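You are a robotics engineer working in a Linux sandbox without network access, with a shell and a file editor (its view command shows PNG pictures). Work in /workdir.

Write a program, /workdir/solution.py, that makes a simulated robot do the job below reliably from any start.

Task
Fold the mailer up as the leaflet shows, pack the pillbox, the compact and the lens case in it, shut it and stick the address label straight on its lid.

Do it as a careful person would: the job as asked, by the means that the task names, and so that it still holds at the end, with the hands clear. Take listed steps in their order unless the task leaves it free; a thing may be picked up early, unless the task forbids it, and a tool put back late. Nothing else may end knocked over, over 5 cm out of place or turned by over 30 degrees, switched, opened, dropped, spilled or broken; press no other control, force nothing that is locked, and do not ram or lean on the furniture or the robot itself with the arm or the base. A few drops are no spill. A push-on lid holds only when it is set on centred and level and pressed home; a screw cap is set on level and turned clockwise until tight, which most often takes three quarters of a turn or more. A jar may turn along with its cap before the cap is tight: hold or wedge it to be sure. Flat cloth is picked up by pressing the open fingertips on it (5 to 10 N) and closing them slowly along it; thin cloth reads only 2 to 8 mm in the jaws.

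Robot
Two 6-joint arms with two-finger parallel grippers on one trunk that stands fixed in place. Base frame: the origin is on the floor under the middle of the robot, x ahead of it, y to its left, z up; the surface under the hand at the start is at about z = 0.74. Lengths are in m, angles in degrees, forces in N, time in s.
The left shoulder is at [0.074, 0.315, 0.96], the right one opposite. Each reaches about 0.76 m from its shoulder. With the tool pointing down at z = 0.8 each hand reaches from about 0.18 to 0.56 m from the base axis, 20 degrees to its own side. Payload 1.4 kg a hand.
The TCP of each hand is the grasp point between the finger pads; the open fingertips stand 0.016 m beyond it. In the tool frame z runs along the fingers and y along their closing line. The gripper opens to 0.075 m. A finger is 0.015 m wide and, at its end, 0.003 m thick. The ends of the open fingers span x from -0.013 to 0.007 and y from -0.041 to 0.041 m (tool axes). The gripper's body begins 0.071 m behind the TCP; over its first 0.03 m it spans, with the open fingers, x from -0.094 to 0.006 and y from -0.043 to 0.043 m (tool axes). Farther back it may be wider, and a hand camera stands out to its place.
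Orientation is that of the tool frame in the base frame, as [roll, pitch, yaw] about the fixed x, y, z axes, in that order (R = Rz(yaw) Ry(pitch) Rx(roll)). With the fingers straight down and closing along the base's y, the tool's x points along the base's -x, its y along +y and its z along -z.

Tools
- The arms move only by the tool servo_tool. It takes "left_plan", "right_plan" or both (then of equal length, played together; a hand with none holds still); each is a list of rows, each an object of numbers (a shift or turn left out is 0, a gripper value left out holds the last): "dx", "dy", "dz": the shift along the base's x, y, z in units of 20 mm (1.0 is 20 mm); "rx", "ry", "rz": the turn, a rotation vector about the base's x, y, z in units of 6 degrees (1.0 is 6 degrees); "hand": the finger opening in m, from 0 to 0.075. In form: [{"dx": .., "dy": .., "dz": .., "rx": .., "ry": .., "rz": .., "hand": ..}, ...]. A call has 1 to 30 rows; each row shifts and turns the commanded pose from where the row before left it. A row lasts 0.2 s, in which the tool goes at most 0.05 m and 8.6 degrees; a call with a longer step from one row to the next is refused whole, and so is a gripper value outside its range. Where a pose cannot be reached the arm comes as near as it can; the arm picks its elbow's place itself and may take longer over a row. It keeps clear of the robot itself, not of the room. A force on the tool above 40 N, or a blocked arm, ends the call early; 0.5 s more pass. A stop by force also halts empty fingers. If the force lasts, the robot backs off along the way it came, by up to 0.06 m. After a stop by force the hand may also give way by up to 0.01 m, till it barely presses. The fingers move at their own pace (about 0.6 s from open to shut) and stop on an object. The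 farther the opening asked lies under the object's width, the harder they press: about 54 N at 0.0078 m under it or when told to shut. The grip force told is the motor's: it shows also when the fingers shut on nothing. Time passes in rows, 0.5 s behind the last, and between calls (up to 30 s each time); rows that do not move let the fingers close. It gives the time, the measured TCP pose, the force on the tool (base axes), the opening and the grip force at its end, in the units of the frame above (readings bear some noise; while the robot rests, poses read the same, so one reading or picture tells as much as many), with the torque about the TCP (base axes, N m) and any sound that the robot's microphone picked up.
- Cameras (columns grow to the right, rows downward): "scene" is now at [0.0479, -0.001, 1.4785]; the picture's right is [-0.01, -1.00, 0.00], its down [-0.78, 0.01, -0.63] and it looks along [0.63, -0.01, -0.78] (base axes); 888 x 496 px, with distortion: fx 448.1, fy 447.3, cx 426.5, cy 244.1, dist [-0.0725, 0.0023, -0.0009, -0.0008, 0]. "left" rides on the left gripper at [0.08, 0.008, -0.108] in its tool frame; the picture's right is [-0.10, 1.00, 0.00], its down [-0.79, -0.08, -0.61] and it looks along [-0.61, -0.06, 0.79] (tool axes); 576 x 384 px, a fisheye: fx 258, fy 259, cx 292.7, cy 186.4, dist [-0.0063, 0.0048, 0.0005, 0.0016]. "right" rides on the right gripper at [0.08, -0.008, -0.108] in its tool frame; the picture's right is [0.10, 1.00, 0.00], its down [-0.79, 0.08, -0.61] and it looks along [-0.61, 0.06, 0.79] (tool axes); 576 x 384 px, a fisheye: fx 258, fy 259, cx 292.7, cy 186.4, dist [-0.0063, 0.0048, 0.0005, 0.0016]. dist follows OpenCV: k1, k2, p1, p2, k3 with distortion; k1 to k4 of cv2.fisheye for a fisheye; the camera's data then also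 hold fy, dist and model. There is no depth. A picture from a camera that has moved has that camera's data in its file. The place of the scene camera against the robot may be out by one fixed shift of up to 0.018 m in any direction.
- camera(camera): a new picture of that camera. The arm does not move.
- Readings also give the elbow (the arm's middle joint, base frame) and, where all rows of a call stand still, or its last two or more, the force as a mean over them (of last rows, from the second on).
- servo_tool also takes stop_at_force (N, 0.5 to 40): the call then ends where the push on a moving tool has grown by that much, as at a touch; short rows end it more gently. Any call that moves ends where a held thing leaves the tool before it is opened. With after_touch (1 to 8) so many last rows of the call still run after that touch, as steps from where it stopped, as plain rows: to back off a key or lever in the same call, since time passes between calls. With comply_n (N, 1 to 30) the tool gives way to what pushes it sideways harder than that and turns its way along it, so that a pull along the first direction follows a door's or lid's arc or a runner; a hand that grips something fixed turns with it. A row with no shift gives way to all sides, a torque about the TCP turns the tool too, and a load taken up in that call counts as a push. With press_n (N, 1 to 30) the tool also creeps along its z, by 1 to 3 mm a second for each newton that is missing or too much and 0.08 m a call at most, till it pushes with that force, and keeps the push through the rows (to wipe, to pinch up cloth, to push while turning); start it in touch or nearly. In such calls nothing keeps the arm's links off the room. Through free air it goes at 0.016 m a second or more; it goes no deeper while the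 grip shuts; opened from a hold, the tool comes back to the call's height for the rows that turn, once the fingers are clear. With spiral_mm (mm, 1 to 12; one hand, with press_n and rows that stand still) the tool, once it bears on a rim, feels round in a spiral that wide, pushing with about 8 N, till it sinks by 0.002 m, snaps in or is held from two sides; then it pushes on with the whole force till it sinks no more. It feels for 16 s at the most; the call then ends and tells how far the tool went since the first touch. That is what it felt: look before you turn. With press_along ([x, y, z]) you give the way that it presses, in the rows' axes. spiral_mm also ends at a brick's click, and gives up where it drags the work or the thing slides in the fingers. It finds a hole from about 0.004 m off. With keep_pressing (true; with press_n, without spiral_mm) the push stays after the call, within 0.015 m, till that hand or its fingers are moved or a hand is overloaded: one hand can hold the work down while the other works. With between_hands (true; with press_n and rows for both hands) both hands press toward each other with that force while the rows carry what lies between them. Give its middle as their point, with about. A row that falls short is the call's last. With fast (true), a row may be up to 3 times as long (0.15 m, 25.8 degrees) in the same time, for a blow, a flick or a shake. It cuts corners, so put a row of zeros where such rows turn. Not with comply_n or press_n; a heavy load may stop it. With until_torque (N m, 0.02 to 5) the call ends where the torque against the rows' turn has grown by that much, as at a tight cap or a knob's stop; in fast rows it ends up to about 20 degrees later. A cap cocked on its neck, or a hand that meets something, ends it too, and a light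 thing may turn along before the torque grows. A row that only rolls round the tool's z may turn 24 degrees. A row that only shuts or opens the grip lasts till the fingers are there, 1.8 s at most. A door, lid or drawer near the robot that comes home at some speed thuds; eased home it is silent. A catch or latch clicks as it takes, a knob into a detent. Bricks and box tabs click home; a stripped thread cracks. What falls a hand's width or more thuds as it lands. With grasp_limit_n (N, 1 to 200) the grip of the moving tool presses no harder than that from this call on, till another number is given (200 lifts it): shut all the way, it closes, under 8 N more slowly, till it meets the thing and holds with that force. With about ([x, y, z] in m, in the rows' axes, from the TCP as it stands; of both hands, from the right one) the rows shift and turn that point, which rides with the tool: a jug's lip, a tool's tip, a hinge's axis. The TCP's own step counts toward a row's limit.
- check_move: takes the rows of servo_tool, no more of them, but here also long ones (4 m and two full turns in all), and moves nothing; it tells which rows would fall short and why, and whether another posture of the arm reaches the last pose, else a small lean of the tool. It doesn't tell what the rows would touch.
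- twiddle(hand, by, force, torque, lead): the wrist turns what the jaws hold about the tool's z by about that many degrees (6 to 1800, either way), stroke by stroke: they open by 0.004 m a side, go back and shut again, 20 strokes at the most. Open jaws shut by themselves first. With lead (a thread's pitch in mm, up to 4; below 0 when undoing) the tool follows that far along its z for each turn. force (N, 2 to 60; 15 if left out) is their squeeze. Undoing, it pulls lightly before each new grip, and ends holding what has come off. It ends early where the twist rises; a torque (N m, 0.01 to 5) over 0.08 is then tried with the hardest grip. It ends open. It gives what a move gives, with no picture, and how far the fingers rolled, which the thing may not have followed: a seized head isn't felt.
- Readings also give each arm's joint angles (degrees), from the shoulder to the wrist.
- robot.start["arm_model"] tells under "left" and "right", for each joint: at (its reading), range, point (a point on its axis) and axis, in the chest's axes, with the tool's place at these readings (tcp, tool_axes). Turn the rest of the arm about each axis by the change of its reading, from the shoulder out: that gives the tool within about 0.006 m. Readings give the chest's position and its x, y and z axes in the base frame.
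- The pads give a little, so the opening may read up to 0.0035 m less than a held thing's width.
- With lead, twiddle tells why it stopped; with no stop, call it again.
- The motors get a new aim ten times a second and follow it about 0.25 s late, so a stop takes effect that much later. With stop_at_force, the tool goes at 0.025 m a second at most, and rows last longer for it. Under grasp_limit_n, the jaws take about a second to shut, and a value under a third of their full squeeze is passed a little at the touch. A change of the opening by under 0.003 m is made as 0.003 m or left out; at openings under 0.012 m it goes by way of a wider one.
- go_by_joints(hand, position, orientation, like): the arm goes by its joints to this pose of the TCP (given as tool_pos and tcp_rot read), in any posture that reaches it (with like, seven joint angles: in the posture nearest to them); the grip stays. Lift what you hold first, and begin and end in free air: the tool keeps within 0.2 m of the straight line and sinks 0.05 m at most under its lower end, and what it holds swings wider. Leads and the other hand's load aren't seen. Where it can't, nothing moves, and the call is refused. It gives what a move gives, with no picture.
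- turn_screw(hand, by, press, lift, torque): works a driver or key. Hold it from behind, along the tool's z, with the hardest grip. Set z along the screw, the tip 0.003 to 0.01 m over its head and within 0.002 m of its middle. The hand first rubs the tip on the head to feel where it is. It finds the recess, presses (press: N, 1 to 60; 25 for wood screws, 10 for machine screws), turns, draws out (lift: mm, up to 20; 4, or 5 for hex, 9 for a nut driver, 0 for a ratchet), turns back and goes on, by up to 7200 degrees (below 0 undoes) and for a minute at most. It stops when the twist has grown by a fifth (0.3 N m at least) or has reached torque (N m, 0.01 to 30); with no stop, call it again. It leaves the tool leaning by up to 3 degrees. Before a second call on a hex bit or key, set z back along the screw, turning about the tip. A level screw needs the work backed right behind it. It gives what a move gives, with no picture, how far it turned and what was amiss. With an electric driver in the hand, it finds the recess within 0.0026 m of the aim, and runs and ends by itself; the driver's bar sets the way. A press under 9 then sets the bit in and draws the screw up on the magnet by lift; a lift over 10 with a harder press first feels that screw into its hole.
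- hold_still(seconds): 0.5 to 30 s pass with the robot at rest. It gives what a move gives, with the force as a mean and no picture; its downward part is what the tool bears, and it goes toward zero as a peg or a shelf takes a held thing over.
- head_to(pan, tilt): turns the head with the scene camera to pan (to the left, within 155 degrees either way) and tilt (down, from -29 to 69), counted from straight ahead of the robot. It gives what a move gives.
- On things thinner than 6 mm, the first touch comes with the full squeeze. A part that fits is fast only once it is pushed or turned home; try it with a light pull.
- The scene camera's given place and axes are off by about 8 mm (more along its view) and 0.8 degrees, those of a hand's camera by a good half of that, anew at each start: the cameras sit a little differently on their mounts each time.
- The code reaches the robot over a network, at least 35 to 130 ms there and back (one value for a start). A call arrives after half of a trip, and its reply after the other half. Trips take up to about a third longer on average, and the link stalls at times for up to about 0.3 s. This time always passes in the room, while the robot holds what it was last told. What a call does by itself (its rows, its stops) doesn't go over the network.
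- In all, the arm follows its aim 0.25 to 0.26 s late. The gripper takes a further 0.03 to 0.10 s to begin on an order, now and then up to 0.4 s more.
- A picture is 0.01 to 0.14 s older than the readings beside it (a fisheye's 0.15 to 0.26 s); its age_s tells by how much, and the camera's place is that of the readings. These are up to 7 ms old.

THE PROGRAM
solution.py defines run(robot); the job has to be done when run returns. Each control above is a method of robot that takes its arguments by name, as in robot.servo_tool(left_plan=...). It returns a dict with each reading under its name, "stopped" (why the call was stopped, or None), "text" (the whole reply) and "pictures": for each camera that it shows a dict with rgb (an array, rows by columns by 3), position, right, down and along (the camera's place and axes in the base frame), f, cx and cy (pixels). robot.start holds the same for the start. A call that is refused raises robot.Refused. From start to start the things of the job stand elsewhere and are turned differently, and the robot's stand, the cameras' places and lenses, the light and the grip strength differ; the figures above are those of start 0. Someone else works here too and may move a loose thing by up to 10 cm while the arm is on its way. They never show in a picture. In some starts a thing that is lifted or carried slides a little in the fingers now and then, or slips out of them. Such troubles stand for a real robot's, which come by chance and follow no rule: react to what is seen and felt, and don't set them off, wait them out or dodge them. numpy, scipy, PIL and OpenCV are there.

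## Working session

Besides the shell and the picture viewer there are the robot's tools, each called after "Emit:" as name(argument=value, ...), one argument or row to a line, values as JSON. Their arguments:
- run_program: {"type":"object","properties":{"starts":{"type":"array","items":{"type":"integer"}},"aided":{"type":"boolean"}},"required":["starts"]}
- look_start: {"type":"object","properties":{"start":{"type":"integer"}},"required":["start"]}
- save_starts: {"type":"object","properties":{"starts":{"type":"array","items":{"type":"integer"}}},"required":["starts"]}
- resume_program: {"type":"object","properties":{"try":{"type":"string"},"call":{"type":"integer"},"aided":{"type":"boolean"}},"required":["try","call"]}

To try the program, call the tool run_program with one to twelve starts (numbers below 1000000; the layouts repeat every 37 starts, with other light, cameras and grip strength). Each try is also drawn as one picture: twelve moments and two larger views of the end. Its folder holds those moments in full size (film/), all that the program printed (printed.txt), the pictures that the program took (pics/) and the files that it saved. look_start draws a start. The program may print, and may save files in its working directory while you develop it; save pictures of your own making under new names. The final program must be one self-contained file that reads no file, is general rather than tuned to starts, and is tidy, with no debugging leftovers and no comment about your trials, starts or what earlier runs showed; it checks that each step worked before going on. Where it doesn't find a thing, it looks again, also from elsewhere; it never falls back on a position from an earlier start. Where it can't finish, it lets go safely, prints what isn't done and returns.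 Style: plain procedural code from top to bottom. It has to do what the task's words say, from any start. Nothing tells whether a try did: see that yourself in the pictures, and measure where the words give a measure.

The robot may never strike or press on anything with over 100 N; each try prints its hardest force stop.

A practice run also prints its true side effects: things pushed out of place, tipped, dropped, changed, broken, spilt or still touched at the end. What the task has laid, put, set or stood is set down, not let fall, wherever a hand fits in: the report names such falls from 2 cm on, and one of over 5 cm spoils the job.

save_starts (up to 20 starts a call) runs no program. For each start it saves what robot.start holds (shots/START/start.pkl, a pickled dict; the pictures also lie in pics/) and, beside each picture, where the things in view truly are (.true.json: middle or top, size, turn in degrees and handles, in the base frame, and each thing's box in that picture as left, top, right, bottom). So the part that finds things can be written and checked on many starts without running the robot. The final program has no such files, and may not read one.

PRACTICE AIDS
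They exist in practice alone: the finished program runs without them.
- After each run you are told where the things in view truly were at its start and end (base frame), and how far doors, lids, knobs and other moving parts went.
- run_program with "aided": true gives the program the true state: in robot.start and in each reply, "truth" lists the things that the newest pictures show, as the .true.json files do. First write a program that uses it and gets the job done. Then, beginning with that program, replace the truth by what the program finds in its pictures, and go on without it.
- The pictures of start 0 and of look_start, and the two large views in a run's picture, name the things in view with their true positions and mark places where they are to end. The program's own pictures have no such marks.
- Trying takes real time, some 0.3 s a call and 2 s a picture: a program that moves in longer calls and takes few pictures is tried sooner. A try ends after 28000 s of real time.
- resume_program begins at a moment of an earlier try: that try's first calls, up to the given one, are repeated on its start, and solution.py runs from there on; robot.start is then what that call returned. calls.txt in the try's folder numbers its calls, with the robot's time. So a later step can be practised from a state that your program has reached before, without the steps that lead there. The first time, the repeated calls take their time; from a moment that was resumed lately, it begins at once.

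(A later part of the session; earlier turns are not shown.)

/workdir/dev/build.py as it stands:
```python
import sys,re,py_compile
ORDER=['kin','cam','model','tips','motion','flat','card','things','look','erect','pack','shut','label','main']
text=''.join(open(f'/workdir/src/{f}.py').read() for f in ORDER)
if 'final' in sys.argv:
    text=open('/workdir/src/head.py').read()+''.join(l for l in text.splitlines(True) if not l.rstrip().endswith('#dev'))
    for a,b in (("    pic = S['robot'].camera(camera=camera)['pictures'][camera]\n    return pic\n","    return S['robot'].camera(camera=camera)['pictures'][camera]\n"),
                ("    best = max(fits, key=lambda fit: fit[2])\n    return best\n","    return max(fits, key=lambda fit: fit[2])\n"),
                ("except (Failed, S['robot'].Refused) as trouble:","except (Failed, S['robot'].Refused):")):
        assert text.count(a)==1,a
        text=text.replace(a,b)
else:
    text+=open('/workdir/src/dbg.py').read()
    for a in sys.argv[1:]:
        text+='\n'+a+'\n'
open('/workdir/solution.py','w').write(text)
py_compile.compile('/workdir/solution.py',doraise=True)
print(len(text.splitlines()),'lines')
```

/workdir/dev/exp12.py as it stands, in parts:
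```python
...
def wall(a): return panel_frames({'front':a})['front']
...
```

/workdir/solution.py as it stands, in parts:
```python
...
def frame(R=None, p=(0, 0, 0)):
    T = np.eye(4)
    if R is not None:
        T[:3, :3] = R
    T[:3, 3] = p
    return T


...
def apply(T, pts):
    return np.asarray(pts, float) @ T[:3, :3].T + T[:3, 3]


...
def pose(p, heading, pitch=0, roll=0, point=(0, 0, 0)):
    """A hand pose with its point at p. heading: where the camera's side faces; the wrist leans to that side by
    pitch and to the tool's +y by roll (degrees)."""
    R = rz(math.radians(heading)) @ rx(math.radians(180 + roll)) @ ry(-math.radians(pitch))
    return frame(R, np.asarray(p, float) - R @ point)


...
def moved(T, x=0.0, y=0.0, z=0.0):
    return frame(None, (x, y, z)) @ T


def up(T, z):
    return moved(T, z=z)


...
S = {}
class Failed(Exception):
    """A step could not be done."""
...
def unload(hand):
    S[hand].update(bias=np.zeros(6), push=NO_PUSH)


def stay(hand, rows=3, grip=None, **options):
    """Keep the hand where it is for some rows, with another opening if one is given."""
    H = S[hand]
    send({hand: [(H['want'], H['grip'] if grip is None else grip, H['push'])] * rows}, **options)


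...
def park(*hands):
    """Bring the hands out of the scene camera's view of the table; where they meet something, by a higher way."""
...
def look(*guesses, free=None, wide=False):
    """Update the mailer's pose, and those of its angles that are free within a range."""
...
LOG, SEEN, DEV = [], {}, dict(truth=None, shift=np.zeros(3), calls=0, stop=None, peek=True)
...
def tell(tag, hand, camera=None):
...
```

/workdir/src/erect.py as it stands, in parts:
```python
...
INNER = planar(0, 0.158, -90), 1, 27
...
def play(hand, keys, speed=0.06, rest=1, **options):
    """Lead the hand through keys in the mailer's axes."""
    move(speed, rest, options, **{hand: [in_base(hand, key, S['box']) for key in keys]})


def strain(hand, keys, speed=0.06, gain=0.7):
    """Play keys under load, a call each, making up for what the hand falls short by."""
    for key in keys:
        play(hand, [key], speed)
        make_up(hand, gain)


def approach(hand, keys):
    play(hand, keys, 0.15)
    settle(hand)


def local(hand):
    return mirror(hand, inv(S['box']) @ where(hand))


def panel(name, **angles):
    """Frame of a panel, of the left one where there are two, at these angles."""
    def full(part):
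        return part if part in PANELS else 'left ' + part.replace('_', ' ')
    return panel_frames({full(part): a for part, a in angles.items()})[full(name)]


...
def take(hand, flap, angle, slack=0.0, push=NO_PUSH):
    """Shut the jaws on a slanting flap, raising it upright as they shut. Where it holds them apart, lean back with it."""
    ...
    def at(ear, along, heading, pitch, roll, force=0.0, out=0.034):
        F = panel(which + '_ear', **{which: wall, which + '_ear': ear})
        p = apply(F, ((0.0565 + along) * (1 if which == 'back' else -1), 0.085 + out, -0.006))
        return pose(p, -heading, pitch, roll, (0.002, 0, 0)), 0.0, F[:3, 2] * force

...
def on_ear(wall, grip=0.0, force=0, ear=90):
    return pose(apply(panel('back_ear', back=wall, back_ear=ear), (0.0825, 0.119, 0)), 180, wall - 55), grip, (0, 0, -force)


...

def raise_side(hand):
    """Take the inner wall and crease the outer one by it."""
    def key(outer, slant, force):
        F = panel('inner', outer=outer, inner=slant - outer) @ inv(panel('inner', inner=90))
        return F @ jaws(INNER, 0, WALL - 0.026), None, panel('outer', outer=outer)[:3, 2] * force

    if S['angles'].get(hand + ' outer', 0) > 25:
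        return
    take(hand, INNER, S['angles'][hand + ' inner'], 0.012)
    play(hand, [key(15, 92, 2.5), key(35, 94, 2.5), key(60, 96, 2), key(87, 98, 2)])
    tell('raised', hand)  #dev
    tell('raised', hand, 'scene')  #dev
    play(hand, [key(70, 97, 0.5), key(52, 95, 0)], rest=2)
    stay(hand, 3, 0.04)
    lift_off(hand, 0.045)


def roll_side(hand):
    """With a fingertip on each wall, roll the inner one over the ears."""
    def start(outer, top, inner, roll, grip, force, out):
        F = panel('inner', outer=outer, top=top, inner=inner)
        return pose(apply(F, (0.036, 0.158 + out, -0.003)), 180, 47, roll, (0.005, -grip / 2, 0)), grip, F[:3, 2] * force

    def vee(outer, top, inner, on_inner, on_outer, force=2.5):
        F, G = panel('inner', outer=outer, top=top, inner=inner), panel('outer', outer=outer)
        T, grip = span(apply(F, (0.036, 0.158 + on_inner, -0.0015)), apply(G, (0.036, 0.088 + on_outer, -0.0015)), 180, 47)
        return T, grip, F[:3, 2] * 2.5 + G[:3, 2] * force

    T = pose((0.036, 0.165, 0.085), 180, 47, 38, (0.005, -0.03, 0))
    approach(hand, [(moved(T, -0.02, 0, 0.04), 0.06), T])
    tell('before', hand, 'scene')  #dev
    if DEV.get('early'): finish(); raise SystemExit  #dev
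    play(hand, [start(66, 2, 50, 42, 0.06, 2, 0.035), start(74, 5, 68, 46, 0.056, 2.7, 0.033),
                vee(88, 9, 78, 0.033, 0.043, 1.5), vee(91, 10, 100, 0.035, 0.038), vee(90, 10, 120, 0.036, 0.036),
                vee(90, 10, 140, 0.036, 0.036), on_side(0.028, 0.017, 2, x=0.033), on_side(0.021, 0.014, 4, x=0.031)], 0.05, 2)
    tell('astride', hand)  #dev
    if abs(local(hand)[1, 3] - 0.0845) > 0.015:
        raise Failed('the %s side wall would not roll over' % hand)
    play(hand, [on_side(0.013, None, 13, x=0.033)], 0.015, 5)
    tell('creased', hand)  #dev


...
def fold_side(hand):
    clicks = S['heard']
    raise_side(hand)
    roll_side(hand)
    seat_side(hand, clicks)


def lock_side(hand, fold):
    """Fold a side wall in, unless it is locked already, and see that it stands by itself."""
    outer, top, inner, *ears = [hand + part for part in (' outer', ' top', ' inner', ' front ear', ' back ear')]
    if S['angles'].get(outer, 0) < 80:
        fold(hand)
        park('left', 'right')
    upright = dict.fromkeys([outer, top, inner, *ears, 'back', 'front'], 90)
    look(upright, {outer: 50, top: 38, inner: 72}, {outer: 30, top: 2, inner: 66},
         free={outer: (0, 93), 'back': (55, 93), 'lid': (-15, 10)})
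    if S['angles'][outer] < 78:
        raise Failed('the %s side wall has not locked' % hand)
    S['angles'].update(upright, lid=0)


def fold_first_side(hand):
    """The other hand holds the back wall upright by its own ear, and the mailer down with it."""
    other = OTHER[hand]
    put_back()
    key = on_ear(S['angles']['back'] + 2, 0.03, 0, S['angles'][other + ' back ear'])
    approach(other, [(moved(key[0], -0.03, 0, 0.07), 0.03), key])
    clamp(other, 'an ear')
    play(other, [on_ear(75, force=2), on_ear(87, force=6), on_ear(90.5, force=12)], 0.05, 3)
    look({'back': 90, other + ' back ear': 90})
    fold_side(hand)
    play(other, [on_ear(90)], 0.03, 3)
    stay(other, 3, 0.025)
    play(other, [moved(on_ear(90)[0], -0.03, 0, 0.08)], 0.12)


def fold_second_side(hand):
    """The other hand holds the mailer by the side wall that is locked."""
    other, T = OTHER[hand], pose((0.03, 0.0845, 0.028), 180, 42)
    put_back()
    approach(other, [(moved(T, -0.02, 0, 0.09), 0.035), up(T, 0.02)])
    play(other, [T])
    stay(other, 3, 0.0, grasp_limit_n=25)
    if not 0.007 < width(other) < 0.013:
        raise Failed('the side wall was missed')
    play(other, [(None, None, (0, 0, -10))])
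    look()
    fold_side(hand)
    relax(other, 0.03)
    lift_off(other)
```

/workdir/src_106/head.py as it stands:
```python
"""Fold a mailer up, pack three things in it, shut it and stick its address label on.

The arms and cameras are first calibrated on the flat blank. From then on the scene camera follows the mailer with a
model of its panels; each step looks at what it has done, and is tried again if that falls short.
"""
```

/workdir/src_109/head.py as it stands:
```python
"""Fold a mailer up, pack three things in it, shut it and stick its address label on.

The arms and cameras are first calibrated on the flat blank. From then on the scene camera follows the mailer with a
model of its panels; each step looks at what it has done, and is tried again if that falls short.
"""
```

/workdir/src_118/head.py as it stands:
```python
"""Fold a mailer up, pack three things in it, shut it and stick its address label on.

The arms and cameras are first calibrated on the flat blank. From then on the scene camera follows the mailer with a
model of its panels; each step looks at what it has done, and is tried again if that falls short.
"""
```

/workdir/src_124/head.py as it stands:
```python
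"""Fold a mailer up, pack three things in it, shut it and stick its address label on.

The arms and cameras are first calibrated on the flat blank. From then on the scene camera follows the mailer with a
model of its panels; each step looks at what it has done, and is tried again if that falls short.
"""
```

```bash
cd /workdir && python3 - <<'E'
p='/workdir/src/erect.py'
s=open(p).read()
s=s.replace('''def raise_side(hand):
    """Take the inner wall and crease the outer one by it."""
''','''def flatten_ear(hand):
    """A back ear that stands out over the side wall's crease jams that wall. Pressed flat against the upright
    back wall, it springs back less far."""
    def key(ear, force=0.0):
        F = panel('back_ear', back=90, back_ear=ear)
        return pose(apply(F, (0.094, 0.119, -0.006)), 180, 40, 5, (0.002, 0, 0)), 0.0, F[:3, 2] * force

    above = up(key(75)[0], 0.09), 0.0
    approach(hand, [above, key(75)])
    strain(hand, [key(110, 1), key(140, 1.4), key(165, 1.7)], gain=0.6)
    DEV['show'] = [hand + ' back ear', 'back', hand + ' outer']  #dev
    tell('flat', hand, 'scene')  #dev
    stay(hand, 8)
    unload(hand)
    play(hand, [key(140), key(110), key(75), above], 0.12)
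    tell('flattened', hand, 'scene')  #dev
    tell('flattened', hand)  #dev
    DEV['show'] = None  #dev


def raise_side(hand):
    """Take the inner wall and crease the outer one by it."""
''')
s=s.replace('''    if S['angles'].get(hand + ' outer', 0) > 25:
        return
    take(hand, INNER, S['angles'][hand + ' inner'], 0.012)
    play(hand, [key(15, 92, 2.5), key(35, 94, 2.5), key(60, 96, 2), key(87, 98, 2)])
    tell('raised', hand)  #dev
    tell('raised', hand, 'scene')  #dev
''','''    now = S['angles'].get(hand + ' outer', 0)
    if now > 30:
        return
    crease = frame(INNER[0][:3, :3], apply(panel('outer', outer=now), INNER[0][:3, 3]))
    take(hand, (crease, *INNER[1:]), now + S['angles'][hand + ' inner'], 0.012)
    play(hand, [key(max(now, 15), 92, 2.5), key(35, 94, 2.5), key(60, 96, 2), key(87, 98, 2)])
    tell('raised', hand)  #dev
    if local(hand)[1, 3] > 0.105:
        raise Failed('the %s side wall is jammed' % hand)
''')
s=s.replace('''    T = pose((0.036, 0.165, 0.085), 180, 47, 38, (0.005, -0.03, 0))
    approach(hand, [(moved(T, -0.02, 0, 0.04), 0.06), T])
''','''    T = pose((0.036, 0.17, 0.085), 180, 47, 38, (0.005, -0.03, 0))
    approach(hand, [(moved(T, -0.02, 0.005, 0.045), 0.06), T])
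''')
s=s.replace('''    clicks = S['heard']
    raise_side(hand)
''','''    clicks = S['heard']
    if S['angles'][hand + ' back ear'] < DEV.get('ear', 88) or S['angles'].get(hand + ' outer', 0) > 8:
        flatten_ear(hand)
    raise_side(hand)
''')
s=s.replace("""    look({'back': 90, other + ' back ear': 90})
""","""    look({'back': 90, other + ' back ear': 90}, free={hand + ' back ear': (70, 100)})
""")
s=s.replace("""    play(other, [(None, None, (0, 0, -10))])
    look()
""","""    play(other, [(None, None, (0, 0, -10))])
    look(free={hand + ' back ear': (70, 100)})
""")
s=s.replace("""    look(upright, {outer: 50, top: 38, inner: 72}, {outer: 30, top: 2, inner: 66},
""","""    look(upright, {outer: 50, top: 38, inner: 72}, {outer: 30, top: 2, inner: 66}, {outer: 15, top: 10, inner: 95},
""")
open(p,'w').write(s)
E
python3 dev/build.py "DEV['from']=('125',364)" "DEV['force']={'back':(40,95),'left back ear':(60,110),'right back ear':(60,110),'front':(72,110)}" "DEV['ear']=0" "DEV['stop']='locking the left side wall'" && sed -i 's/on_ear(90.5, force=12)/on_ear(92.5, force=12)/' solution.py
```

```text
2353 lines
```

Emit:
resume_program(
  try="124_start1210",
  call=344,
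  aided=true,
)

```text
start 1210: the program ran to its end; ended at 928 s after 151 calls; force stops 0; side effects: none; picture: runs/129_start1210/film.png
truly, at the start (base frame, m): mailer middle [0.43, 0.071, 0.741], turned -126.0 degrees; pillbox middle [0.371, 0.472, 0.759], turned 72.0 degrees; mailer inside top [0.433, 0.068, 0.743], turned -126.0 degrees; compact middle [0.447, 0.447, 0.758], turned 72.0 degrees; lens case middle [0.523, 0.423, 0.758], turned 72.0 degrees; address label middle [0.488, -0.301, 0.815], turned -100.0 degrees; lost property board middle [0.452, 0.446, 0.745], turned 72.0 degrees; mailer right front ear middle [0.295, 0.032, 0.741], turned to -0.0 degrees (shut 90.0, open 0.0); mailer right inner wall middle [0.319, -0.083, 0.741], turned to 0.0 degrees (shut 90.0, open 0.0); mailer right wall top middle [0.339, -0.055, 0.741], turned to 0.0 degrees (shut 90.0, open 0.0); mailer right outer wall middle [0.36, -0.027, 0.741], turned to -0.0 degrees (shut 90.0, open 0.0); mailer right back ear middle [0.436, -0.069, 0.741], turned to 0.0 degrees (shut 90.0, open 0.0); mailer left front ear middle [0.424, 0.21, 0.741], turned to -0.0 degrees (shut 90.0, open 0.0); mailer front wall middle [0.359, 0.122, 0.741], turned to 0.0 degrees (shut 90.0, open 0.0); mailer back wall middle [0.501, 0.019, 0.741], turned to -0.0 degrees (shut 90.0, open 0.0); mailer left inner wall middle [0.54, 0.224, 0.741], turned to 0.0 degrees (shut 90.0, open 0.0)
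truly, at the end (base frame, m): mailer middle [0.424, 0.06, 0.741], turned -86.0 degrees; pillbox middle [0.371, 0.472, 0.759], turned 72.0 degrees; mailer inside top [0.428, 0.061, 0.743], turned -86.0 degrees; compact middle [0.447, 0.447, 0.758], turned 72.0 degrees; lens case middle [0.523, 0.423, 0.758], turned 72.0 degrees; address label middle [0.488, -0.301, 0.815], turned -100.0 degrees; lost property board middle [0.452, 0.446, 0.745], turned 72.0 degrees; mailer left inner wall middle [0.412, 0.24, 0.764], turned to 42.7 degrees (shut 90.0, open 0.0); mailer left lid wing middle [0.48, 0.164, 0.86], turned to -0.5 degrees (shut 90.0, open 0.0); label feeder middle [0.525, -0.307, 0.777], turned -100.0 degrees; mailer left wall top middle [0.414, 0.215, 0.742], turned to 1.1 degrees (shut 90.0, open 0.0); mailer left front ear middle [0.386, 0.141, 0.773], turned to 94.3 degrees (shut 90.0, open 0.0); mailer left outer wall middle [0.416, 0.18, 0.742], turned to 0.5 degrees (shut 90.0, open 0.0); mailer left back ear middle [0.451, 0.149, 0.773], turned to 86.6 degrees (shut 90.0, open 0.0); mailer tuck flap middle [0.49, 0.065, 0.942], turned to 0.1 degrees (shut 90.0, open 0.0); mailer lid middle [0.486, 0.064, 0.859], turned to -0.6 degrees (shut 90.0, open 0.0)
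truly, parts that move: mailer right front ear turns from 90 (shut) to 0 (open) degrees: -0 at the start, -0 to 96.9 on the way, 89.5 at the end; mailer right inner wall turns from 90 (shut) to 0 (open) degrees: 0 at the start, 0 to 126.3 on the way, 96.7 at the end; mailer right wall top turns from 90 (shut) to 0 (open) degrees: 0 at the start, -3 to 83.4 on the way, 82.6 at the end; mailer right outer wall turns from 90 (shut) to 0 (open) degrees: -0 at the start, -0 to 90.4 on the way, 89.6 at the end; mailer right back ear turns from 90 (shut) to 0 (open) degrees: 0 at the start, 0 to 163.9 on the way, 89.5 at the end; mailer left front ear turns from 90 (shut) to 0 (open) degrees: -0 at the start, -0 to 94.8 on the way, 94.3 at the end; mailer front wall turns from 90 (shut) to 0 (open) degrees: 0 at the start, 0 to 80.7 on the way, 80.5 at the end; mailer back wall turns from 90 (shut) to 0 (open) degrees: -0 at the start, -0 to 90.1 on the way, 87.1 at the end
```

```bash
cd /workdir; cut -c1-200 runs/129_start1210/log.txt
```

```text
364/0 resumed /workdir/runs/125_start1210/state_364.pkl
367/689   pic 0 scene  | box 432 60 2 tilt 0
367/689 look 0 q 0.60 err [ 0.6 -0.4] 0 back=61() lbe=86(86) rbe=82() front=81(81)
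368/692 ===== locking the right side wall 00:59:33
374/702 clamped an ear 0.0021 52.7
376/705   pic 1 scene  | back=90 rbe=83 box 428 57 3 tilt 0
376/705 look 1 q 0.57 err [0.8 0.2] 1 rbe=83(83)
382/717 shut to 0.0021 53.3
382/717 clamped a flap 0.0021 53.3
384/720   pic 2 right  | box 427 63 1 tilt 4
384/720 >> 2 raised right at [  -3.4 -118.4  102.8] off [ -7.8 -32.2  -6. ] rot [-5.2  2.6 -1.6] Fz -3.1 g 0.0021 53.1 [42.2, 3.3, 54.7]
384/720 TROUBLE the right side wall is jammed
385/720   pic 3 scene trouble |
398/740   pic 4 scene  | lo=1 lbe=86 ri=44 box 427 63 2 tilt 0
398/740 look 4 q 0.56 err [-0.3  0.1] 0 ro=19() ri=42(44) front=81() back=76()
404/753 clamped an ear 0.0021 52.6
406/756   pic 5 scene  | lbe=89 box 426 61 3 tilt 1
406/756 look 5 q 0.55 err [-1.2 -0. ] -0 rbe=85()
415/770 >> 6 flat right at [ 43.  -58.1  39. ] off [-0.5 -4.3  0.2] rot [-0.6 -0.  -0.8] Fz 3.3 g 0.0006 0.0 [161.7, 88.6, 18.0]
418/774 >> 7 flattened right at [  32.2 -100.6  134.9] off [ 5.4 -0.9  6.1] rot [ 0.5 -0.9 -0.2] Fz -4.7 g 0.0006 0.1 [None, 88.6, None]
419/774 >> 8 flattened right at [  32.2 -100.6  134.9] off [ 5.4 -0.9  6.1] rot [ 0.5 -0.9 -0.2] Fz -4.7 g 0.0006 0.1 [None, 88.6, None]
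423/782 shut to 0.0021 52.8
423/782 clamped a flap 0.0021 52.8
425/784 >> 9 raised right at [  3.9 -86.6 104.3] off [-0.5 -0.4 -4.5] rot [-0.2  0.2  0.6] Fz -2.7 g 0.0021 53.1 [88.5, -3.0, 13.3]
434/796   pic 10 scene  | box 424 60 3 tilt 1
434/796 >> 10 before right at [  38.4 -194.8   69.4] off [-1.  1.  0.] rot [-0.   0.1  0.3] Fz 2.5 g 0.0601 0.0 [42.2, 0.0, 35.4]
435/804 SAID stopped in row 30 (right hand): the held thing left the tool; the commanded pose is now the measured one
437/807 SAID stopped in row 5 (right hand): the held thing left the tool; the commanded pose is now the measured one
440/809 >> 11 astride right at [ 38.8 -82.1  24.2] off [7.8 2.4 3.2] rot [ 0.8 -2.1 -0.9] Fz 6.8 g 0.0142 2.1 [90.4, 51.9, 121.5]
442/812   pic 12 right  | box 423 61 5 tilt 0
442/812 >> 12 creased right at [ 37.2 -81.8  20.3] off [4.2 2.7 7.3] rot [ 0.1 -1.7 -0.2] Fz 22.3 g 0.0143 2.9 [90.2, 53.5, 119.5]
445/817 narrow 0.0099 0.0112 4.6
447/820 narrow 0.0096 0.0101 6.2
450/824 >> 13 press 14 right at [ 37.1 -81.7  16.7] off [-3.9  3.1  5.7] rot [-0.6  0.7  1.6] Fz 25.6 g 0.0099 5.8 [90.4, 59.5, 119.5]
451/826 SAID stopped in row 3 (right hand): the held thing left the tool; the commanded pose is now the measured one
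454/830 >> 14 press 20 right at [ 35.9 -83.2  12.1] off [-5.1  2.3  1.1] rot [-2.3  0.5  2.1] Fz 28.8 g 0.0105 8.4 [90.4, 64.7, 115.1]
455/832 SAID stopped in row 6 (right hand): the held thing left the tool; the commanded pose is now the measured one
458/835 >> 15 press 24 right at [ 34.1 -81.5  10.2] off [-6.9  3.3 -0.8] rot [-1.   0.4  1.2] Fz 31.3 g 0.0096 4.4 [90.4, 65.3, 114.3]
461/841 narrow 0.0096 0.0099 3.1
463/844 SAID stopped in row 1 (right hand): the held thing left the tool; the commanded pose is now the measured one
466/847 >> 16 press 14 right at [ 38.2 -81.8  16.2] off [-2.8  3.   5.2] rot [-0.5  0.4  1.3] Fz 25.6 g 0.0097 3.0 [90.4, 67.3, 112.3]
467/849 SAID stopped in row 5 (right hand): the held thing left the tool; the commanded pose is now the measured one
470/852 >> 17 press 20 right at [ 37.2 -82.2  12.6] off [-3.8  3.2  1.6] rot [-1.7  0.1  1.6] Fz 29.5 g 0.0103 5.0 [90.4, 70.4, 109.7]
471/855 SAID stopped in row 6 (right hand): the held thing left the tool; the commanded pose is now the measured one
474/858 >> 18 press 24 right at [ 34.5 -81.2   9.8] off [-6.5  3.6 -1.2] rot [0.1 0.3 0.7] Fz 32.2 g 0.0097 2.9 [90.0, 70.4, 109.4]
477/865 narrow 0.0096 0.0126 1.9
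479/868 narrow 0.0093 0.0097 2.1
482/872 >> 19 press 14 right at [ 37.3 -80.7  15.8] off [-3.7  4.1  4.8] rot [-0.9  0.2  1.7] Fz 24.6 g 0.0097 6.4 [90.4, 72.2, 107.9]
484/875 >> 20 press 20 right at [ 35.6 -82.2  10.4] off [-5.4  3.2 -0.6] rot [-2.1  0.9  1.8] Fz 29.2 g 0.0103 9.2 [90.4, 75.4, 104.8]
486/878 >> 21 press 24 right at [ 33.3 -80.9   8.9] off [-7.7  3.9 -2.1] rot [-1.   0.6  1.3] Fz 32.3 g 0.0095 5.3 [90.3, 76.2, 104.0]
489/884 narrow 0.0093 0.013 0.3
491/887 SAID stopped in row 3 (right hand): the held thing left the tool; the commanded pose is now the measured one
493/889 narrow 0.0092 0.0094 3.9
496/893 >> 22 press 14 right at [ 37.3 -81.7  15.1] off [-3.7  3.1  4.1] rot [-0.5  0.8  1.4] Fz 23.4 g 0.0095 4.8 [90.4, 77.3, 103.0]
497/896 SAID heard: click, click
498/896 >> 23 press 20 right at [ 36.9 -81.6  14. ] off [-4.1  3.9  3. ] rot [-1.4  0.6  2. ] Fz 27.7 g 0.0101 7.5 [90.4, 79.5, 100.8]
502/902 >> 24 press 23 right at [ 35.1 -78.7  10.4] off [-5.9  5.8 -0.6] rot [0.3 0.5 1.3] Fz 28.4 g 0.0218 1.3 [90.4, 80.2, 99.8]
504/906 >> 25 press 26 right at [ 33.7 -78.2   7.6] off [-7.3  6.3 -3.4] rot [0.6 0.7 1.3] Fz 31.9 g 0.0218 1.8 [90.4, 83.4, 96.9]
508/911 >> 26 left right at [ 19.7 -84.2 102.6] off [-1.3  0.3 -1.4] rot [0.3 0.  0.4] Fz -5.5 g 0.0455 0.1 [89.6, 82.6, 96.7]
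513/920 look 27 q 0.51 0.30 0.31 0.34 err [-1.9  0.5] -1 ro=88() back=86() lid=-0(-1)
514/928 ===== locking the left side wall 01:06:03
515/928   pic 28 scene end |
515/928 END 01:06:04
```

```bash
cd /workdir && python3 - <<'E'
import glob,re
out=[]
for f in sorted(glob.glob('/workdir/runs/*/log.txt')):
    n=int(f.split('/')[3].split('_')[0])
    if n<98: continue
    t=open(f).read()
    m=re.search(r'(rbe=\S+ rfe=\S+ back=\S+ front=\S+)',t)
    if not m or 'locking the left' not in t: continue
    a=t.split('===== locking the right side wall')[1].split('=====')
    r=a[0]; l=a[1] if len(a)>1 else ''
    last=lambda s,h:(re.findall(r'left %s at.*(\[[^\[]*\])\n'%h,s) or [''])[-1]
    out.append((r.count(' press ')-2,l.count(' press ')-2,f.split('/')[3],m.group(1),re.findall(r'front=(\d+)',r+l),last(r,'right'),last(l,'left')))
out.sort(reverse=True)
for o in out[:12]+out[-6:]: print(*o)
print([o[0] for o in out],sorted(o[1] for o in out))
E
grep -n "def fold_front" -A14 src/erect.py
```

```text
5 1 108_start1140 rbe=89() rfe=92(92) back=61() front=78() ['88'] [89.6, 87.5, 91.9] [89.6, 87.3, 92.1]
4 2 116_start1140 rbe=88() rfe=94(95) back=61() front=77() ['88'] [None, None, None] [None, None, None]
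4 1 104_start158 rbe=90(91) rfe=93(94) back=61() front=82() ['88'] [89.6, 82.3, 97.0] [89.6, 86.7, 92.6]
3 2 098_start145 rbe=88() rfe=92(93) back=61() front=85() ['88'] [89.5, 87.5, 91.8] [89.6, 86.6, 92.8]
3 2 098_start140 rbe=89() rfe=94() back=61() front=77() ['88'] [89.6, 88.7, 90.6] [89.6, 86.3, 93.0]
3 1 116_start1143 rbe=86() rfe=95() back=60() front=80(80) ['88'] [None, None, None] [None, None, None]
3 1 116_start1137 rbe=90() rfe=93(94) back=60() front=78() ['78', '88'] [None, None, None] [None, None, None]
3 1 116_start1122 rbe=88(88) rfe=97(96) back=63() front=79() ['80', '88'] [None, None, None] [None, None, None]
3 1 105_start150 rbe=91() rfe=92(92) back=61() front=83() ['88'] [89.5, 86.5, 92.8] [89.6, 87.6, 91.7]
2 2 105_start168 rbe=86(86) rfe=94(94) back=59() front=83(82) ['88'] [89.6, 87.5, 91.8] [89.6, 87.1, 92.2]
2 2 105_start166 rbe=88() rfe=94(95) back=59() front=85() ['88'] [89.6, 86.6, 92.8] [89.6, 87.4, 92.0]
2 2 105_start163 rbe=90() rfe=91(92) back=58() front=80() ['88'] [89.5, 87.4, 91.9] [89.6, 87.8, 91.5]
1 1 098_start146 rbe=90() rfe=91(91) back=59() front=82() ['88'] [89.6, 87.4, 91.9] [89.6, 86.5, 92.8]
1 1 098_start144 rbe=88() rfe=94() back=60() front=82(83) ['88'] [89.6, 87.4, 91.9] [89.6, 87.0, 92.4]
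1 1 098_start142 rbe=87() rfe=93() back=60() front=84() ['88'] [89.6, 86.1, 93.2] [89.6, 87.5, 91.8]
1 1 098_start139 rbe=88() rfe=92() back=61() front=84() ['88'] [89.6, 87.3, 92.0] [89.6, 87.2, 92.2]
1 1 098_start138 rbe=87() rfe=93(93) back=59() front=85() ['88'] [89.5, 87.8, 91.5] [89.6, 87.8, 91.5]
1 1 098_start131 rbe=92(92) rfe=90(92) back=60() front=82(82) ['88'] [89.6, 88.4, 91.0] [89.6, 87.2, 92.1]
[5, 4, 4, 3, 3, 3, 3, 3, 3, 2, 2, 2, 2, 2, 2, 2, 2, 2, 2, 2, 2, 2, 2, 2, 2, 1, 1, 1, 1, 1, 1, 1, 1, 1, 1, 1, 1, 1, 1, 1, 1, 1, 1, 1, 1, 1, 1, 1, 1, 1, 1, 1, 1, 1, 1] [1, 1, 1, 1, 1, 1, 1, 1, 1, 1, 1, 1, 1, 1, 1, 1, 1, 1, 1, 1, 1, 1, 1, 1, 1, 1, 1, 1, 1, 1, 1, 1, 1, 1, 1, 1, 1, 1, 1, 1, 1, 1, 1, 1, 1, 1, 2, 2, 2, 2, 2, 2, 2, 2, 3]
321:def fold_front(hand='right'):
322-    """Press the front wall over onto the floor, so that it springs back to upright."""
323-    def key(angle, force):
324-        a = math.radians(min(180 - angle, max(22, 165 - angle)))
325-        return (pose(apply(panel('front', front=angle), (-0.0985, 0.04, -0.002)), 90, 36, 0, (0.005, -0.015, 0)), 0.03,
326-                (force * math.sin(a), 0, -force * math.cos(a)))
327-
328-    hold(OTHER[hand], pose((0.028, 0.055, 0.002), 90, 32), 20)
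329-    edge = -0.0565 - WALL * max(math.cos(math.radians(S['angles']['front'])), 0.05)
330-    T = pose((edge - 0.009, 0.04, 0.04), 90, 36, 0, (0.005, -0.015, 0))
331-    approach(hand, [(up(T, 0.07), 0.03), T])
332-    play(hand, [key(90, 1), key(110, 3), key(130, 5), key(142, 8)], 0.05)
333-    for row in ((150, 13), (158, 17), (164, 19)):
334-        play(hand, [key(*row)], 0.03, 6)
335-    wait(3)
```

```bash
cd /workdir && python3 dev/build.py "DEV['from']=('125',364)" "DEV['force']={'back':(40,95),'left back ear':(60,110),'right back ear':(60,110),'front':(72,110)}" "DEV['ear']=100" "DEV['stop']='packing the pillbox'"; cat dev/tthings.py | head -60
```

```text
2353 lines
exec(open('/workdir/dev/sl.py').read())
from multiprocessing import Pool
TN={'label':'address label','board':'lost property board'}
def one(i):
    pic=start(i);C=cam_pose(pic);out={}
    tr={t['name']:t for t in json.load(open('/workdir/shots/%d/pics/000_scene.true.json'%i))['things']}
    for name in ('board','label','pillbox','compact','lens case'):
        t0=time.time()
        T,sc=locate(pic,C,name,(0.46,0.22 if name in PACKING else 0.38*(1 if name=='board' else -1)),0.4 if name in PACKING else 0.3)
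        S[name]=T;dt=time.time()-t0
        t=tr.get(TN.get(name,name)) or (tr.get('compact') if name=='board' else None)
        if t is None: out[name]=(sc,np.nan,np.nan,np.nan,dt);continue
        err=np.linalg.norm(T[:2,3]-t['centre'][:2])*1000;ye=(yaw_of(T)-t['yaw']+45)%90-45
        p2=dict(pic,rgb=pic['rgb'].copy());x0,y0,x1,y1=t.get('box',[0,0,1,1]);m=np.zeros(p2['rgb'].shape[:2],np.uint8);m[max(y0-2,0):y1+3,max(x0-2,0):x1+3]=1
        false=np.nan
        if name in PACKING:
            p2['rgb']=cv2.inpaint(p2['rgb'],m,3,cv2.INPAINT_TELEA)
            F,false=locate(p2,C,name,(0.46,0.22),0.4)
        out[name]=(sc,false,err,ye,dt)
    return out
if __name__=='__main__':
    R_=Pool(2).map(one,range(37))
    for name in R_[0]:
        a=np.array([r[name] for r in R_])
        print(name,'score',np.sort(a[:,0])[[0,1,2,18,36]].round(2).tolist(),'false',np.sort(a[:,1])[[18,34,35,36]].round(2).tolist(),'err',np.sort(a[:,2])[[18,33,34,35,36]].round(0),'t %.1f'%a[:,4].mean(),'worst',np.argsort(a[:,0])[:3],np.argsort(-a[:,2])[:3], 'yaw',np.sort(abs(a[:,3]))[[18,35,36]])
```

Emit:
resume_program(
  try="124_start1210",
  call=344,
  aided=true,
)

```text
start 1210: the program ran to its end; ended at 951 s after 163 calls; force stops 0; side effects: none; picture: runs/130_start1210/film.png
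truly, at the start (base frame, m): mailer middle [0.43, 0.071, 0.741], turned -126.0 degrees; pillbox middle [0.371, 0.472, 0.759], turned 72.0 degrees; mailer inside top [0.433, 0.068, 0.743], turned -126.0 degrees; compact middle [0.447, 0.447, 0.758], turned 72.0 degrees; lens case middle [0.523, 0.423, 0.758], turned 72.0 degrees; address label middle [0.488, -0.301, 0.815], turned -100.0 degrees; lost property board middle [0.452, 0.446, 0.745], turned 72.0 degrees; mailer right front ear middle [0.295, 0.032, 0.741], turned to -0.0 degrees (shut 90.0, open 0.0); mailer right inner wall middle [0.319, -0.083, 0.741], turned to 0.0 degrees (shut 90.0, open 0.0); mailer right wall top middle [0.339, -0.055, 0.741], turned to 0.0 degrees (shut 90.0, open 0.0); mailer right outer wall middle [0.36, -0.027, 0.741], turned to -0.0 degrees (shut 90.0, open 0.0); mailer right back ear middle [0.436, -0.069, 0.741], turned to 0.0 degrees (shut 90.0, open 0.0); mailer left front ear middle [0.424, 0.21, 0.741], turned to -0.0 degrees (shut 90.0, open 0.0); mailer front wall middle [0.359, 0.122, 0.741], turned to 0.0 degrees (shut 90.0, open 0.0); mailer back wall middle [0.501, 0.019, 0.741], turned to -0.0 degrees (shut 90.0, open 0.0); mailer left inner wall middle [0.54, 0.224, 0.741], turned to 0.0 degrees (shut 90.0, open 0.0)
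truly, at the end (base frame, m): mailer middle [0.433, 0.057, 0.741], turned -92.0 degrees; pillbox middle [0.371, 0.472, 0.759], turned 72.0 degrees; mailer inside top [0.437, 0.056, 0.743], turned -92.0 degrees; compact middle [0.447, 0.447, 0.758], turned 72.0 degrees; lens case middle [0.523, 0.423, 0.758], turned 72.0 degrees; address label middle [0.488, -0.301, 0.815], turned -100.0 degrees; lost property board middle [0.452, 0.446, 0.745], turned 72.0 degrees; label feeder middle [0.525, -0.307, 0.777], turned -100.0 degrees; mailer left lid wing middle [0.496, 0.155, 0.86], turned to -0.8 degrees (shut 90.0, open 0.0); mailer left wall top middle [0.436, 0.142, 0.805], turned to 88.1 degrees (shut 90.0, open 0.0); mailer left front ear middle [0.404, 0.143, 0.772], turned to 89.5 degrees (shut 90.0, open 0.0); mailer left outer wall middle [0.436, 0.145, 0.773], turned to 89.6 degrees (shut 90.0, open 0.0); mailer left inner wall middle [0.436, 0.138, 0.774], turned to 91.3 degrees (shut 90.0, open 0.0); mailer tuck flap middle [0.495, 0.054, 0.942], turned to 0.1 degrees (shut 90.0, open 0.0); mailer lid middle [0.492, 0.054, 0.859], turned to -1.1 degrees (shut 90.0, open 0.0); mailer right lid wing middle [0.485, -0.045, 0.86], turned to 7.7 degrees (shut 90.0, open 0.0)
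truly, parts that move: mailer right front ear turns from 90 (shut) to 0 (open) degrees: -0 at the start, -0 to 96.9 on the way, 89.7 at the end; mailer right inner wall turns from 90 (shut) to 0 (open) degrees: 0 at the start, 0 to 129.5 on the way, 91.2 at the end; mailer right wall top turns from 90 (shut) to 0 (open) degrees: 0 at the start, -2.7 to 90.6 on the way, 88.1 at the end; mailer right outer wall turns from 90 (shut) to 0 (open) degrees: -0 at the start, -0 to 90.4 on the way, 89.6 at the end; mailer right back ear turns from 90 (shut) to 0 (open) degrees: 0 at the start, 0 to 155.4 on the way, 89.5 at the end; mailer left front ear turns from 90 (shut) to 0 (open) degrees: -0 at the start, -0 to 94.6 on the way, 89.5 at the end; mailer front wall turns from 90 (shut) to 0 (open) degrees: 0 at the start, 0 to 88.4 on the way, 88.4 at the end; mailer back wall turns from 90 (shut) to 0 (open) degrees: -0 at the start, -0 to 89.1 on the way, 89.1 at the end
```

```bash
cd /workdir; grep -v "SAID stopped" runs/130_start1210/log.txt | cut -c1-200
```

```text
364/0 resumed /workdir/runs/125_start1210/state_364.pkl
367/689   pic 0 scene  | box 432 60 2 tilt 0
367/689 look 0 q 0.60 err [ 0.6 -0.4] 0 back=61() lbe=86(86) rbe=82() front=81(81)
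368/692 ===== locking the right side wall 01:07:03
374/702 clamped an ear 0.0021 52.7
376/705   pic 1 scene  | back=87 rbe=83 box 428 58 3 tilt 0
376/705 look 1 q 0.56 err [0.7 0.2] 1 rbe=82(83)
385/719   pic 2 scene  | box 434 55 8 tilt 0
385/719 >> 2 flat right at [ 46.1 -55.4  39. ] off [ 2.7 -1.6  0.2] rot [ 0.1 -0.5 -0.5] Fz 2.3 g 0.0 35.9 [155.4, 87.5, 0.0]
388/724 >> 3 flattened right at [ 30.2 -98.6 134.2] off [3.4 1.1 5.4] rot [ 0.3 -0.6 -0.2] Fz -4.9 g 0.0 36.3 [None, 87.6, None]
389/724 >> 4 flattened right at [ 30.2 -98.6 134.2] off [3.4 1.1 5.4] rot [ 0.3 -0.6 -0.2] Fz -4.9 g 0.0 36.3 [None, 87.6, None]
395/733 shut to 0.0022 52.8
395/733 clamped a flap 0.0022 52.8
397/736   pic 5 right  | box 430 58 5 tilt 2
397/736 >> 5 raised right at [ -5.3 -87.8 106.1] off [-9.8 -1.6 -2.7] rot [-0.8  1.7  1.3] Fz -2.9 g 0.0021 53.3 [86.5, -2.7, 15.5]
406/748   pic 6 scene  | box 430 58 5 tilt 0
406/748 >> 6 before right at [  39.6 -195.4   69.4] off [ 0.2  0.5 -0. ] rot [ 0.  -0.1  0. ] Fz 2.9 g 0.0601 0.1 [41.4, 0.7, 41.7]
411/760 >> 7 astride right at [ 39.5 -81.6  32.9] off [ 8.5  2.9 11.9] rot [ 0.4 -2.7 -0.5] Fz 9.4 g 0.014 4.5 [90.4, 49.7, 122.5]
413/762 >> 8 creased right at [ 35.5 -81.2  20.1] off [2.5 3.3 7.1] rot [-0.2 -1.3  0.3] Fz 18.9 g 0.0137 1.2 [90.3, 54.9, 119.2]
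418/769 narrow 0.0099 0.0097 3.0
421/773 >> 9 press 14 right at [ 36.4 -81.   16.3] off [-4.6  3.8  5.3] rot [-0.3  1.2  1.8] Fz 20.4 g 0.0095 2.5 [90.4, 66.5, 113.4]
423/776 >> 10 press 20 right at [ 36.5 -81.3  14.5] off [-4.5  4.1  3.5] rot [-0.8  0.6  2.1] Fz 24.9 g 0.0097 4.0 [90.4, 77.7, 102.6]
424/779 SAID heard: click, click
425/779 >> 11 press 24 right at [ 33.4 -80.5   8.8] off [-7.6  4.3 -2.2] rot [-0.5  0.7  1.2] Fz 28.2 g 0.0097 3.4 [90.1, 90.6, 89.8]
429/785 >> 12 press 23 right at [ 34.8 -77.3  12.2] off [-6.2  7.2  1.2] rot [1.2 0.5 1.1] Fz 27.2 g 0.022 1.0 [90.4, 89.6, 89.8]
431/789 >> 13 press 26 right at [ 32.2 -77.3   6.7] off [-8.8  7.2 -4.3] rot [1.2 1.3 1.2] Fz 30.1 g 0.022 2.1 [90.4, 89.6, 89.8]
435/795 >> 14 left right at [ 21.4 -80.2 105.4] off [0.4 4.3 1.4] rot [0.7 0.2 0.8] Fz -3.6 g 0.0447 0.1 [89.5, 89.6, 89.8]
440/804   pic 15 scene  | box 430 60 6 tilt 0
440/804 look 15 q 0.52 0.29 0.37 0.33 err [-1.2 -0.6] -0 ro=88() back=87() lid=0(-2)
441/812 ===== locking the left side wall 01:10:39
441/812 put back [2.4 4.6] 5.550000000000002
448/823 clamped the front wall 0.0026 53.2
455/834   pic 16 scene  | box 428 54 0 tilt 0
455/834 look 16 q 0.39 err [-0.3 -0.2] -0
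464/849   pic 17 scene  | front=88 box 428 57 0 tilt 0
464/849 look 17 q 0.41 err [-0.2 -0.4] -0 lbe=88(86)
473/862 >> 18 flat left at [43.9 57.1 41. ] off [0.5 3.2 2.2] rot [ 0.1 -0.2  0.3] Fz 1.3 g 0.0 37.8 [160.2, 87.8, 0.0]
476/866   pic 19 scene  | box 430 57 -1 tilt 0
476/866 >> 19 flattened left at [ 27.8 100.6 134.4] off [1.1 0.9 5.6] rot [-0.5 -1.1  0.2] Fz -4.4 g 0.0 37.3 [None, 87.7, None]
477/866 >> 20 flattened left at [ 27.8 100.6 134.4] off [1.1 0.9 5.6] rot [-0.5 -1.1  0.2] Fz -4.4 g 0.0 37.3 [None, 87.7, None]
483/876 shut to 0.0021 52.6
483/876 clamped a flap 0.0021 52.6
485/879 >> 21 raised left at [  7.3  86.2 109.2] off [ 2.9 -0.   0.4] rot [ 0.2 -0.9 -0.3] Fz 0.1 g 0.002 53.1 [88.3, -3.0, 13.5]
494/891 >> 22 before left at [ 38.2 195.   70.2] off [-1.2 -0.9  0.8] rot [-0.3  0.  -0.3] Fz 4.8 g 0.0601 0.1 [41.9, 0.7, 40.1]
500/904 >> 23 astride left at [34.6 85.  25.8] off [3.6 0.5 4.8] rot [ 0.1 -2.4  1.1] Fz 7.4 g 0.0144 2.7 [90.4, 48.4, 124.1]
502/907 >> 24 creased left at [32.5 84.7 20.1] off [-0.5  0.2  7.1] rot [ 0.5 -1.7  0.7] Fz 26.2 g 0.0142 1.4 [90.1, 55.6, 117.8]
505/912 narrow 0.0099 0.0101 5.4
509/919 SAID heard: click, click
510/919   pic 25 left  | box 433 56 -2 tilt 0
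510/919 >> 25 press 14 left at [36.9 84.7 15.1] off [-4.1 -0.1  4.1] rot [ 1.2  0.1 -0.1] Fz 26.5 g 0.0097 2.9 [90.4, 83.4, 97.0]
514/925 >> 26 press 23 left at [34.  78.4  9.4] off [-7.  -6.1 -1.6] rot [-0.9  0.4 -0.6] Fz 30.8 g 0.022 1.3 [90.4, 89.0, 91.2]
516/928 >> 27 press 26 left at [32.6 78.4  8.2] off [-8.4 -6.1 -2.8] rot [-1.1  0.9 -0.7] Fz 33.0 g 0.0218 1.2 [90.3, 88.9, 91.2]
520/934 >> 28 left left at [ 20.7  82.9 106.1] off [-0.3 -1.6  2.1] rot [-0.8 -0.4  0.2] Fz -5.5 g 0.0449 0.0 [89.6, 88.1, 91.3]
525/942 look 29 q 0.51 0.46 0.48 0.42 err [-0.1 -1.8] -0 lo=88(90) back=88() lid=0(-1)
526/950 ===== packing the pillbox 01:14:47
527/950   pic 30 scene end |
527/950 END 01:14:48
```

```bash
cd /workdir && python3 - <<'E'
p='/workdir/src/erect.py'
s=open(p).read()
a=s.index('def flatten_ear'); b=s.index('def raise_side')
s=s[:a]+'''def free_side(hand):
    """A back ear that stands out over the side wall's crease jams that wall. Press the ear flat against the
    back wall, so that it springs back less far, and lay the side wall out again."""
    def key(ear, force=0.0):
        F = panel('back_ear', back=90, back_ear=ear)
        return pose(apply(F, (0.094, 0.119, -0.006)), 180, 40, 0, (0.002, 0, 0)), 0.0, F[:3, 2] * force

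    approach(hand, [(up(key(75)[0], 0.1), 0.0), key(75)])
    strain(hand, [key(110, 1), key(140, 1.4), key(172, 1.7)], gain=0.6)
    DEV['show'] = [hand + ' back ear', 'back', hand + ' outer']  #dev
    tell('flat', hand, 'scene')  #dev
    DEV['show'] = None  #dev
    stay(hand, 16)
    unload(hand)
    play(hand, [key(140), key(110), key(80)], 0.12)
    play(hand, [pose((0.01, y, z), 180, 30, roll) for y, z, roll in ((0.11, 0.05, -8), (0.17, 0.04, -8), (0.195, 0.012, 0))], rest=3)
    tell('laid out', hand)  #dev
    play(hand, [pose((0.01, 0.18, 0.06), 180, 30), pose((0.01, 0.18, 0.15), 180, 30)], 0.12)
    park(hand)
    look(free={hand + ' outer': (-3, 45), hand + ' inner': (20, 80)})


'''+s[b:]
s=s.replace('''    if S['angles'][hand + ' back ear'] < DEV.get('ear', 88) or S['angles'].get(hand + ' outer', 0) > 8:
        flatten_ear(hand)
    raise_side(hand)
''','''    if S.pop('jammed', False):
        free_side(hand)
    raise_side(hand)
    if DEV.pop('tilt', 0): play('left', [on_ear(94, force=12)], 0.05, 3)  #dev
''')
s=s.replace('''        raise Failed('the %s side wall is jammed' % hand)
''','''        S['jammed'] = True
        raise Failed('the %s side wall would not come up' % hand)
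''')
s=s.replace('''        raise Failed('the %s side wall would not roll over' % hand)
''','''        S['jammed'] = True
        raise Failed('the %s side wall would not roll over' % hand)
''')
s=s.replace(""", free={hand + ' back ear': (70, 100)})""",")").replace("""look(free={hand + ' back ear': (70, 100)})""","look()")
s=s.replace("""            stay(hand, 8)
            unload(hand)
            play(hand, back +""","""            stay(hand, 18 if which == 'back' else 8)
            unload(hand)
            play(hand, back +""")
open(p,'w').write(s)
E
diff src_124/erect.py src/erect.py | grep -c '^[<>]'; python3 dev/build.py "DEV['from']=('125',364)" "DEV['force']={'back':(40,95),'left back ear':(60,110),'right back ear':(60,110),'front':(72,110)}" "DEV['tilt']=1" "DEV['stop']='locking the left side wall'"; sed -i 's/on_ear(90.5, force=12)/on_ear(90.5-2*DEV.get("tilt",0), force=12)/' solution.py; cat dev/sl.py; cat dev/hov2.py | head -40
```

```text
48
2358 lines
# dev only: load the src modules
import sys,pickle,json,glob,time
sys.path.append('/workdir/dev')
from mont import mont
ORDER=['kin','cam','model','tips','motion','flat','card','things','look','erect','pack','shut','label','main']
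import os
for _f in ORDER:
    if os.path.exists(f'/workdir/src/{_f}.py'): exec(compile(open(f'/workdir/src/{_f}.py').read(),f'/workdir/src/{_f}.py','exec'))
np.set_printoptions(precision=1,suppress=True,linewidth=200)
LAY=pickle.load(open('/workdir/dev/lay.pkl','rb'))
def note(*a): pass
class R: pass
def start(i):
    r=R();r.start=pickle.load(open('/workdir/shots/%d/start.pkl'%i,'rb'));begin(r);return r.start['pictures']['scene']
_LOGS={}
def getlog(run):
    if run not in _LOGS: _LOGS[run]=pickle.load(open(glob.glob('/workdir/runs/%s*'%run)[0]+'/log.pkl','rb'))
    return _LOGS[run]
def entry(run,k):
    e=getlog(run)[k]
    S.clear();S.update(pickle.loads(pickle.dumps(e['S'])));S['reply']=e['r']
    pic=dict(e['pic'],rgb=cv2.imdecode(e['pic']['rgb'],1))
    return e,pic
def truth_of(e,name):
    for t in e['truth'] or []:
        if t['name']==name:
            T=frame(rz(math.radians(t['yaw']+90*(name in('mailer','address label')))),t['centre']);T[:3,3]+=e['shift'];return T
def draw_edges(pic,C,B,angles,scale=3,crop=(330,170,620,400)):
    im=cv2.resize(pic['rgb'],None,fx=scale,fy=scale,interpolation=cv2.INTER_CUBIC)
    P=card_edges(angles,apply(inv(B),C[:3,3]))[0]
    for u in project(pic,C,apply(B,P)): cv2.circle(im,tuple(np.round((u+0.5)*scale-0.5).astype(int)),1,(255,0,0),-1)
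    x0,y0,x1,y1=[c*scale for c in crop];return im[y0:y1,x0:x1]
exec(open('/workdir/dev/sl.py').read())
cases=pickle.load(open('/workdir/dev/cases.pkl','rb'))
def load(e):
    S.clear();S.update(pickle.loads(pickle.dumps(e['S'])));S['reply']=e['r']
    return dict(e['pic'],rgb=cv2.imdecode(e['pic']['rgb'],1))
```

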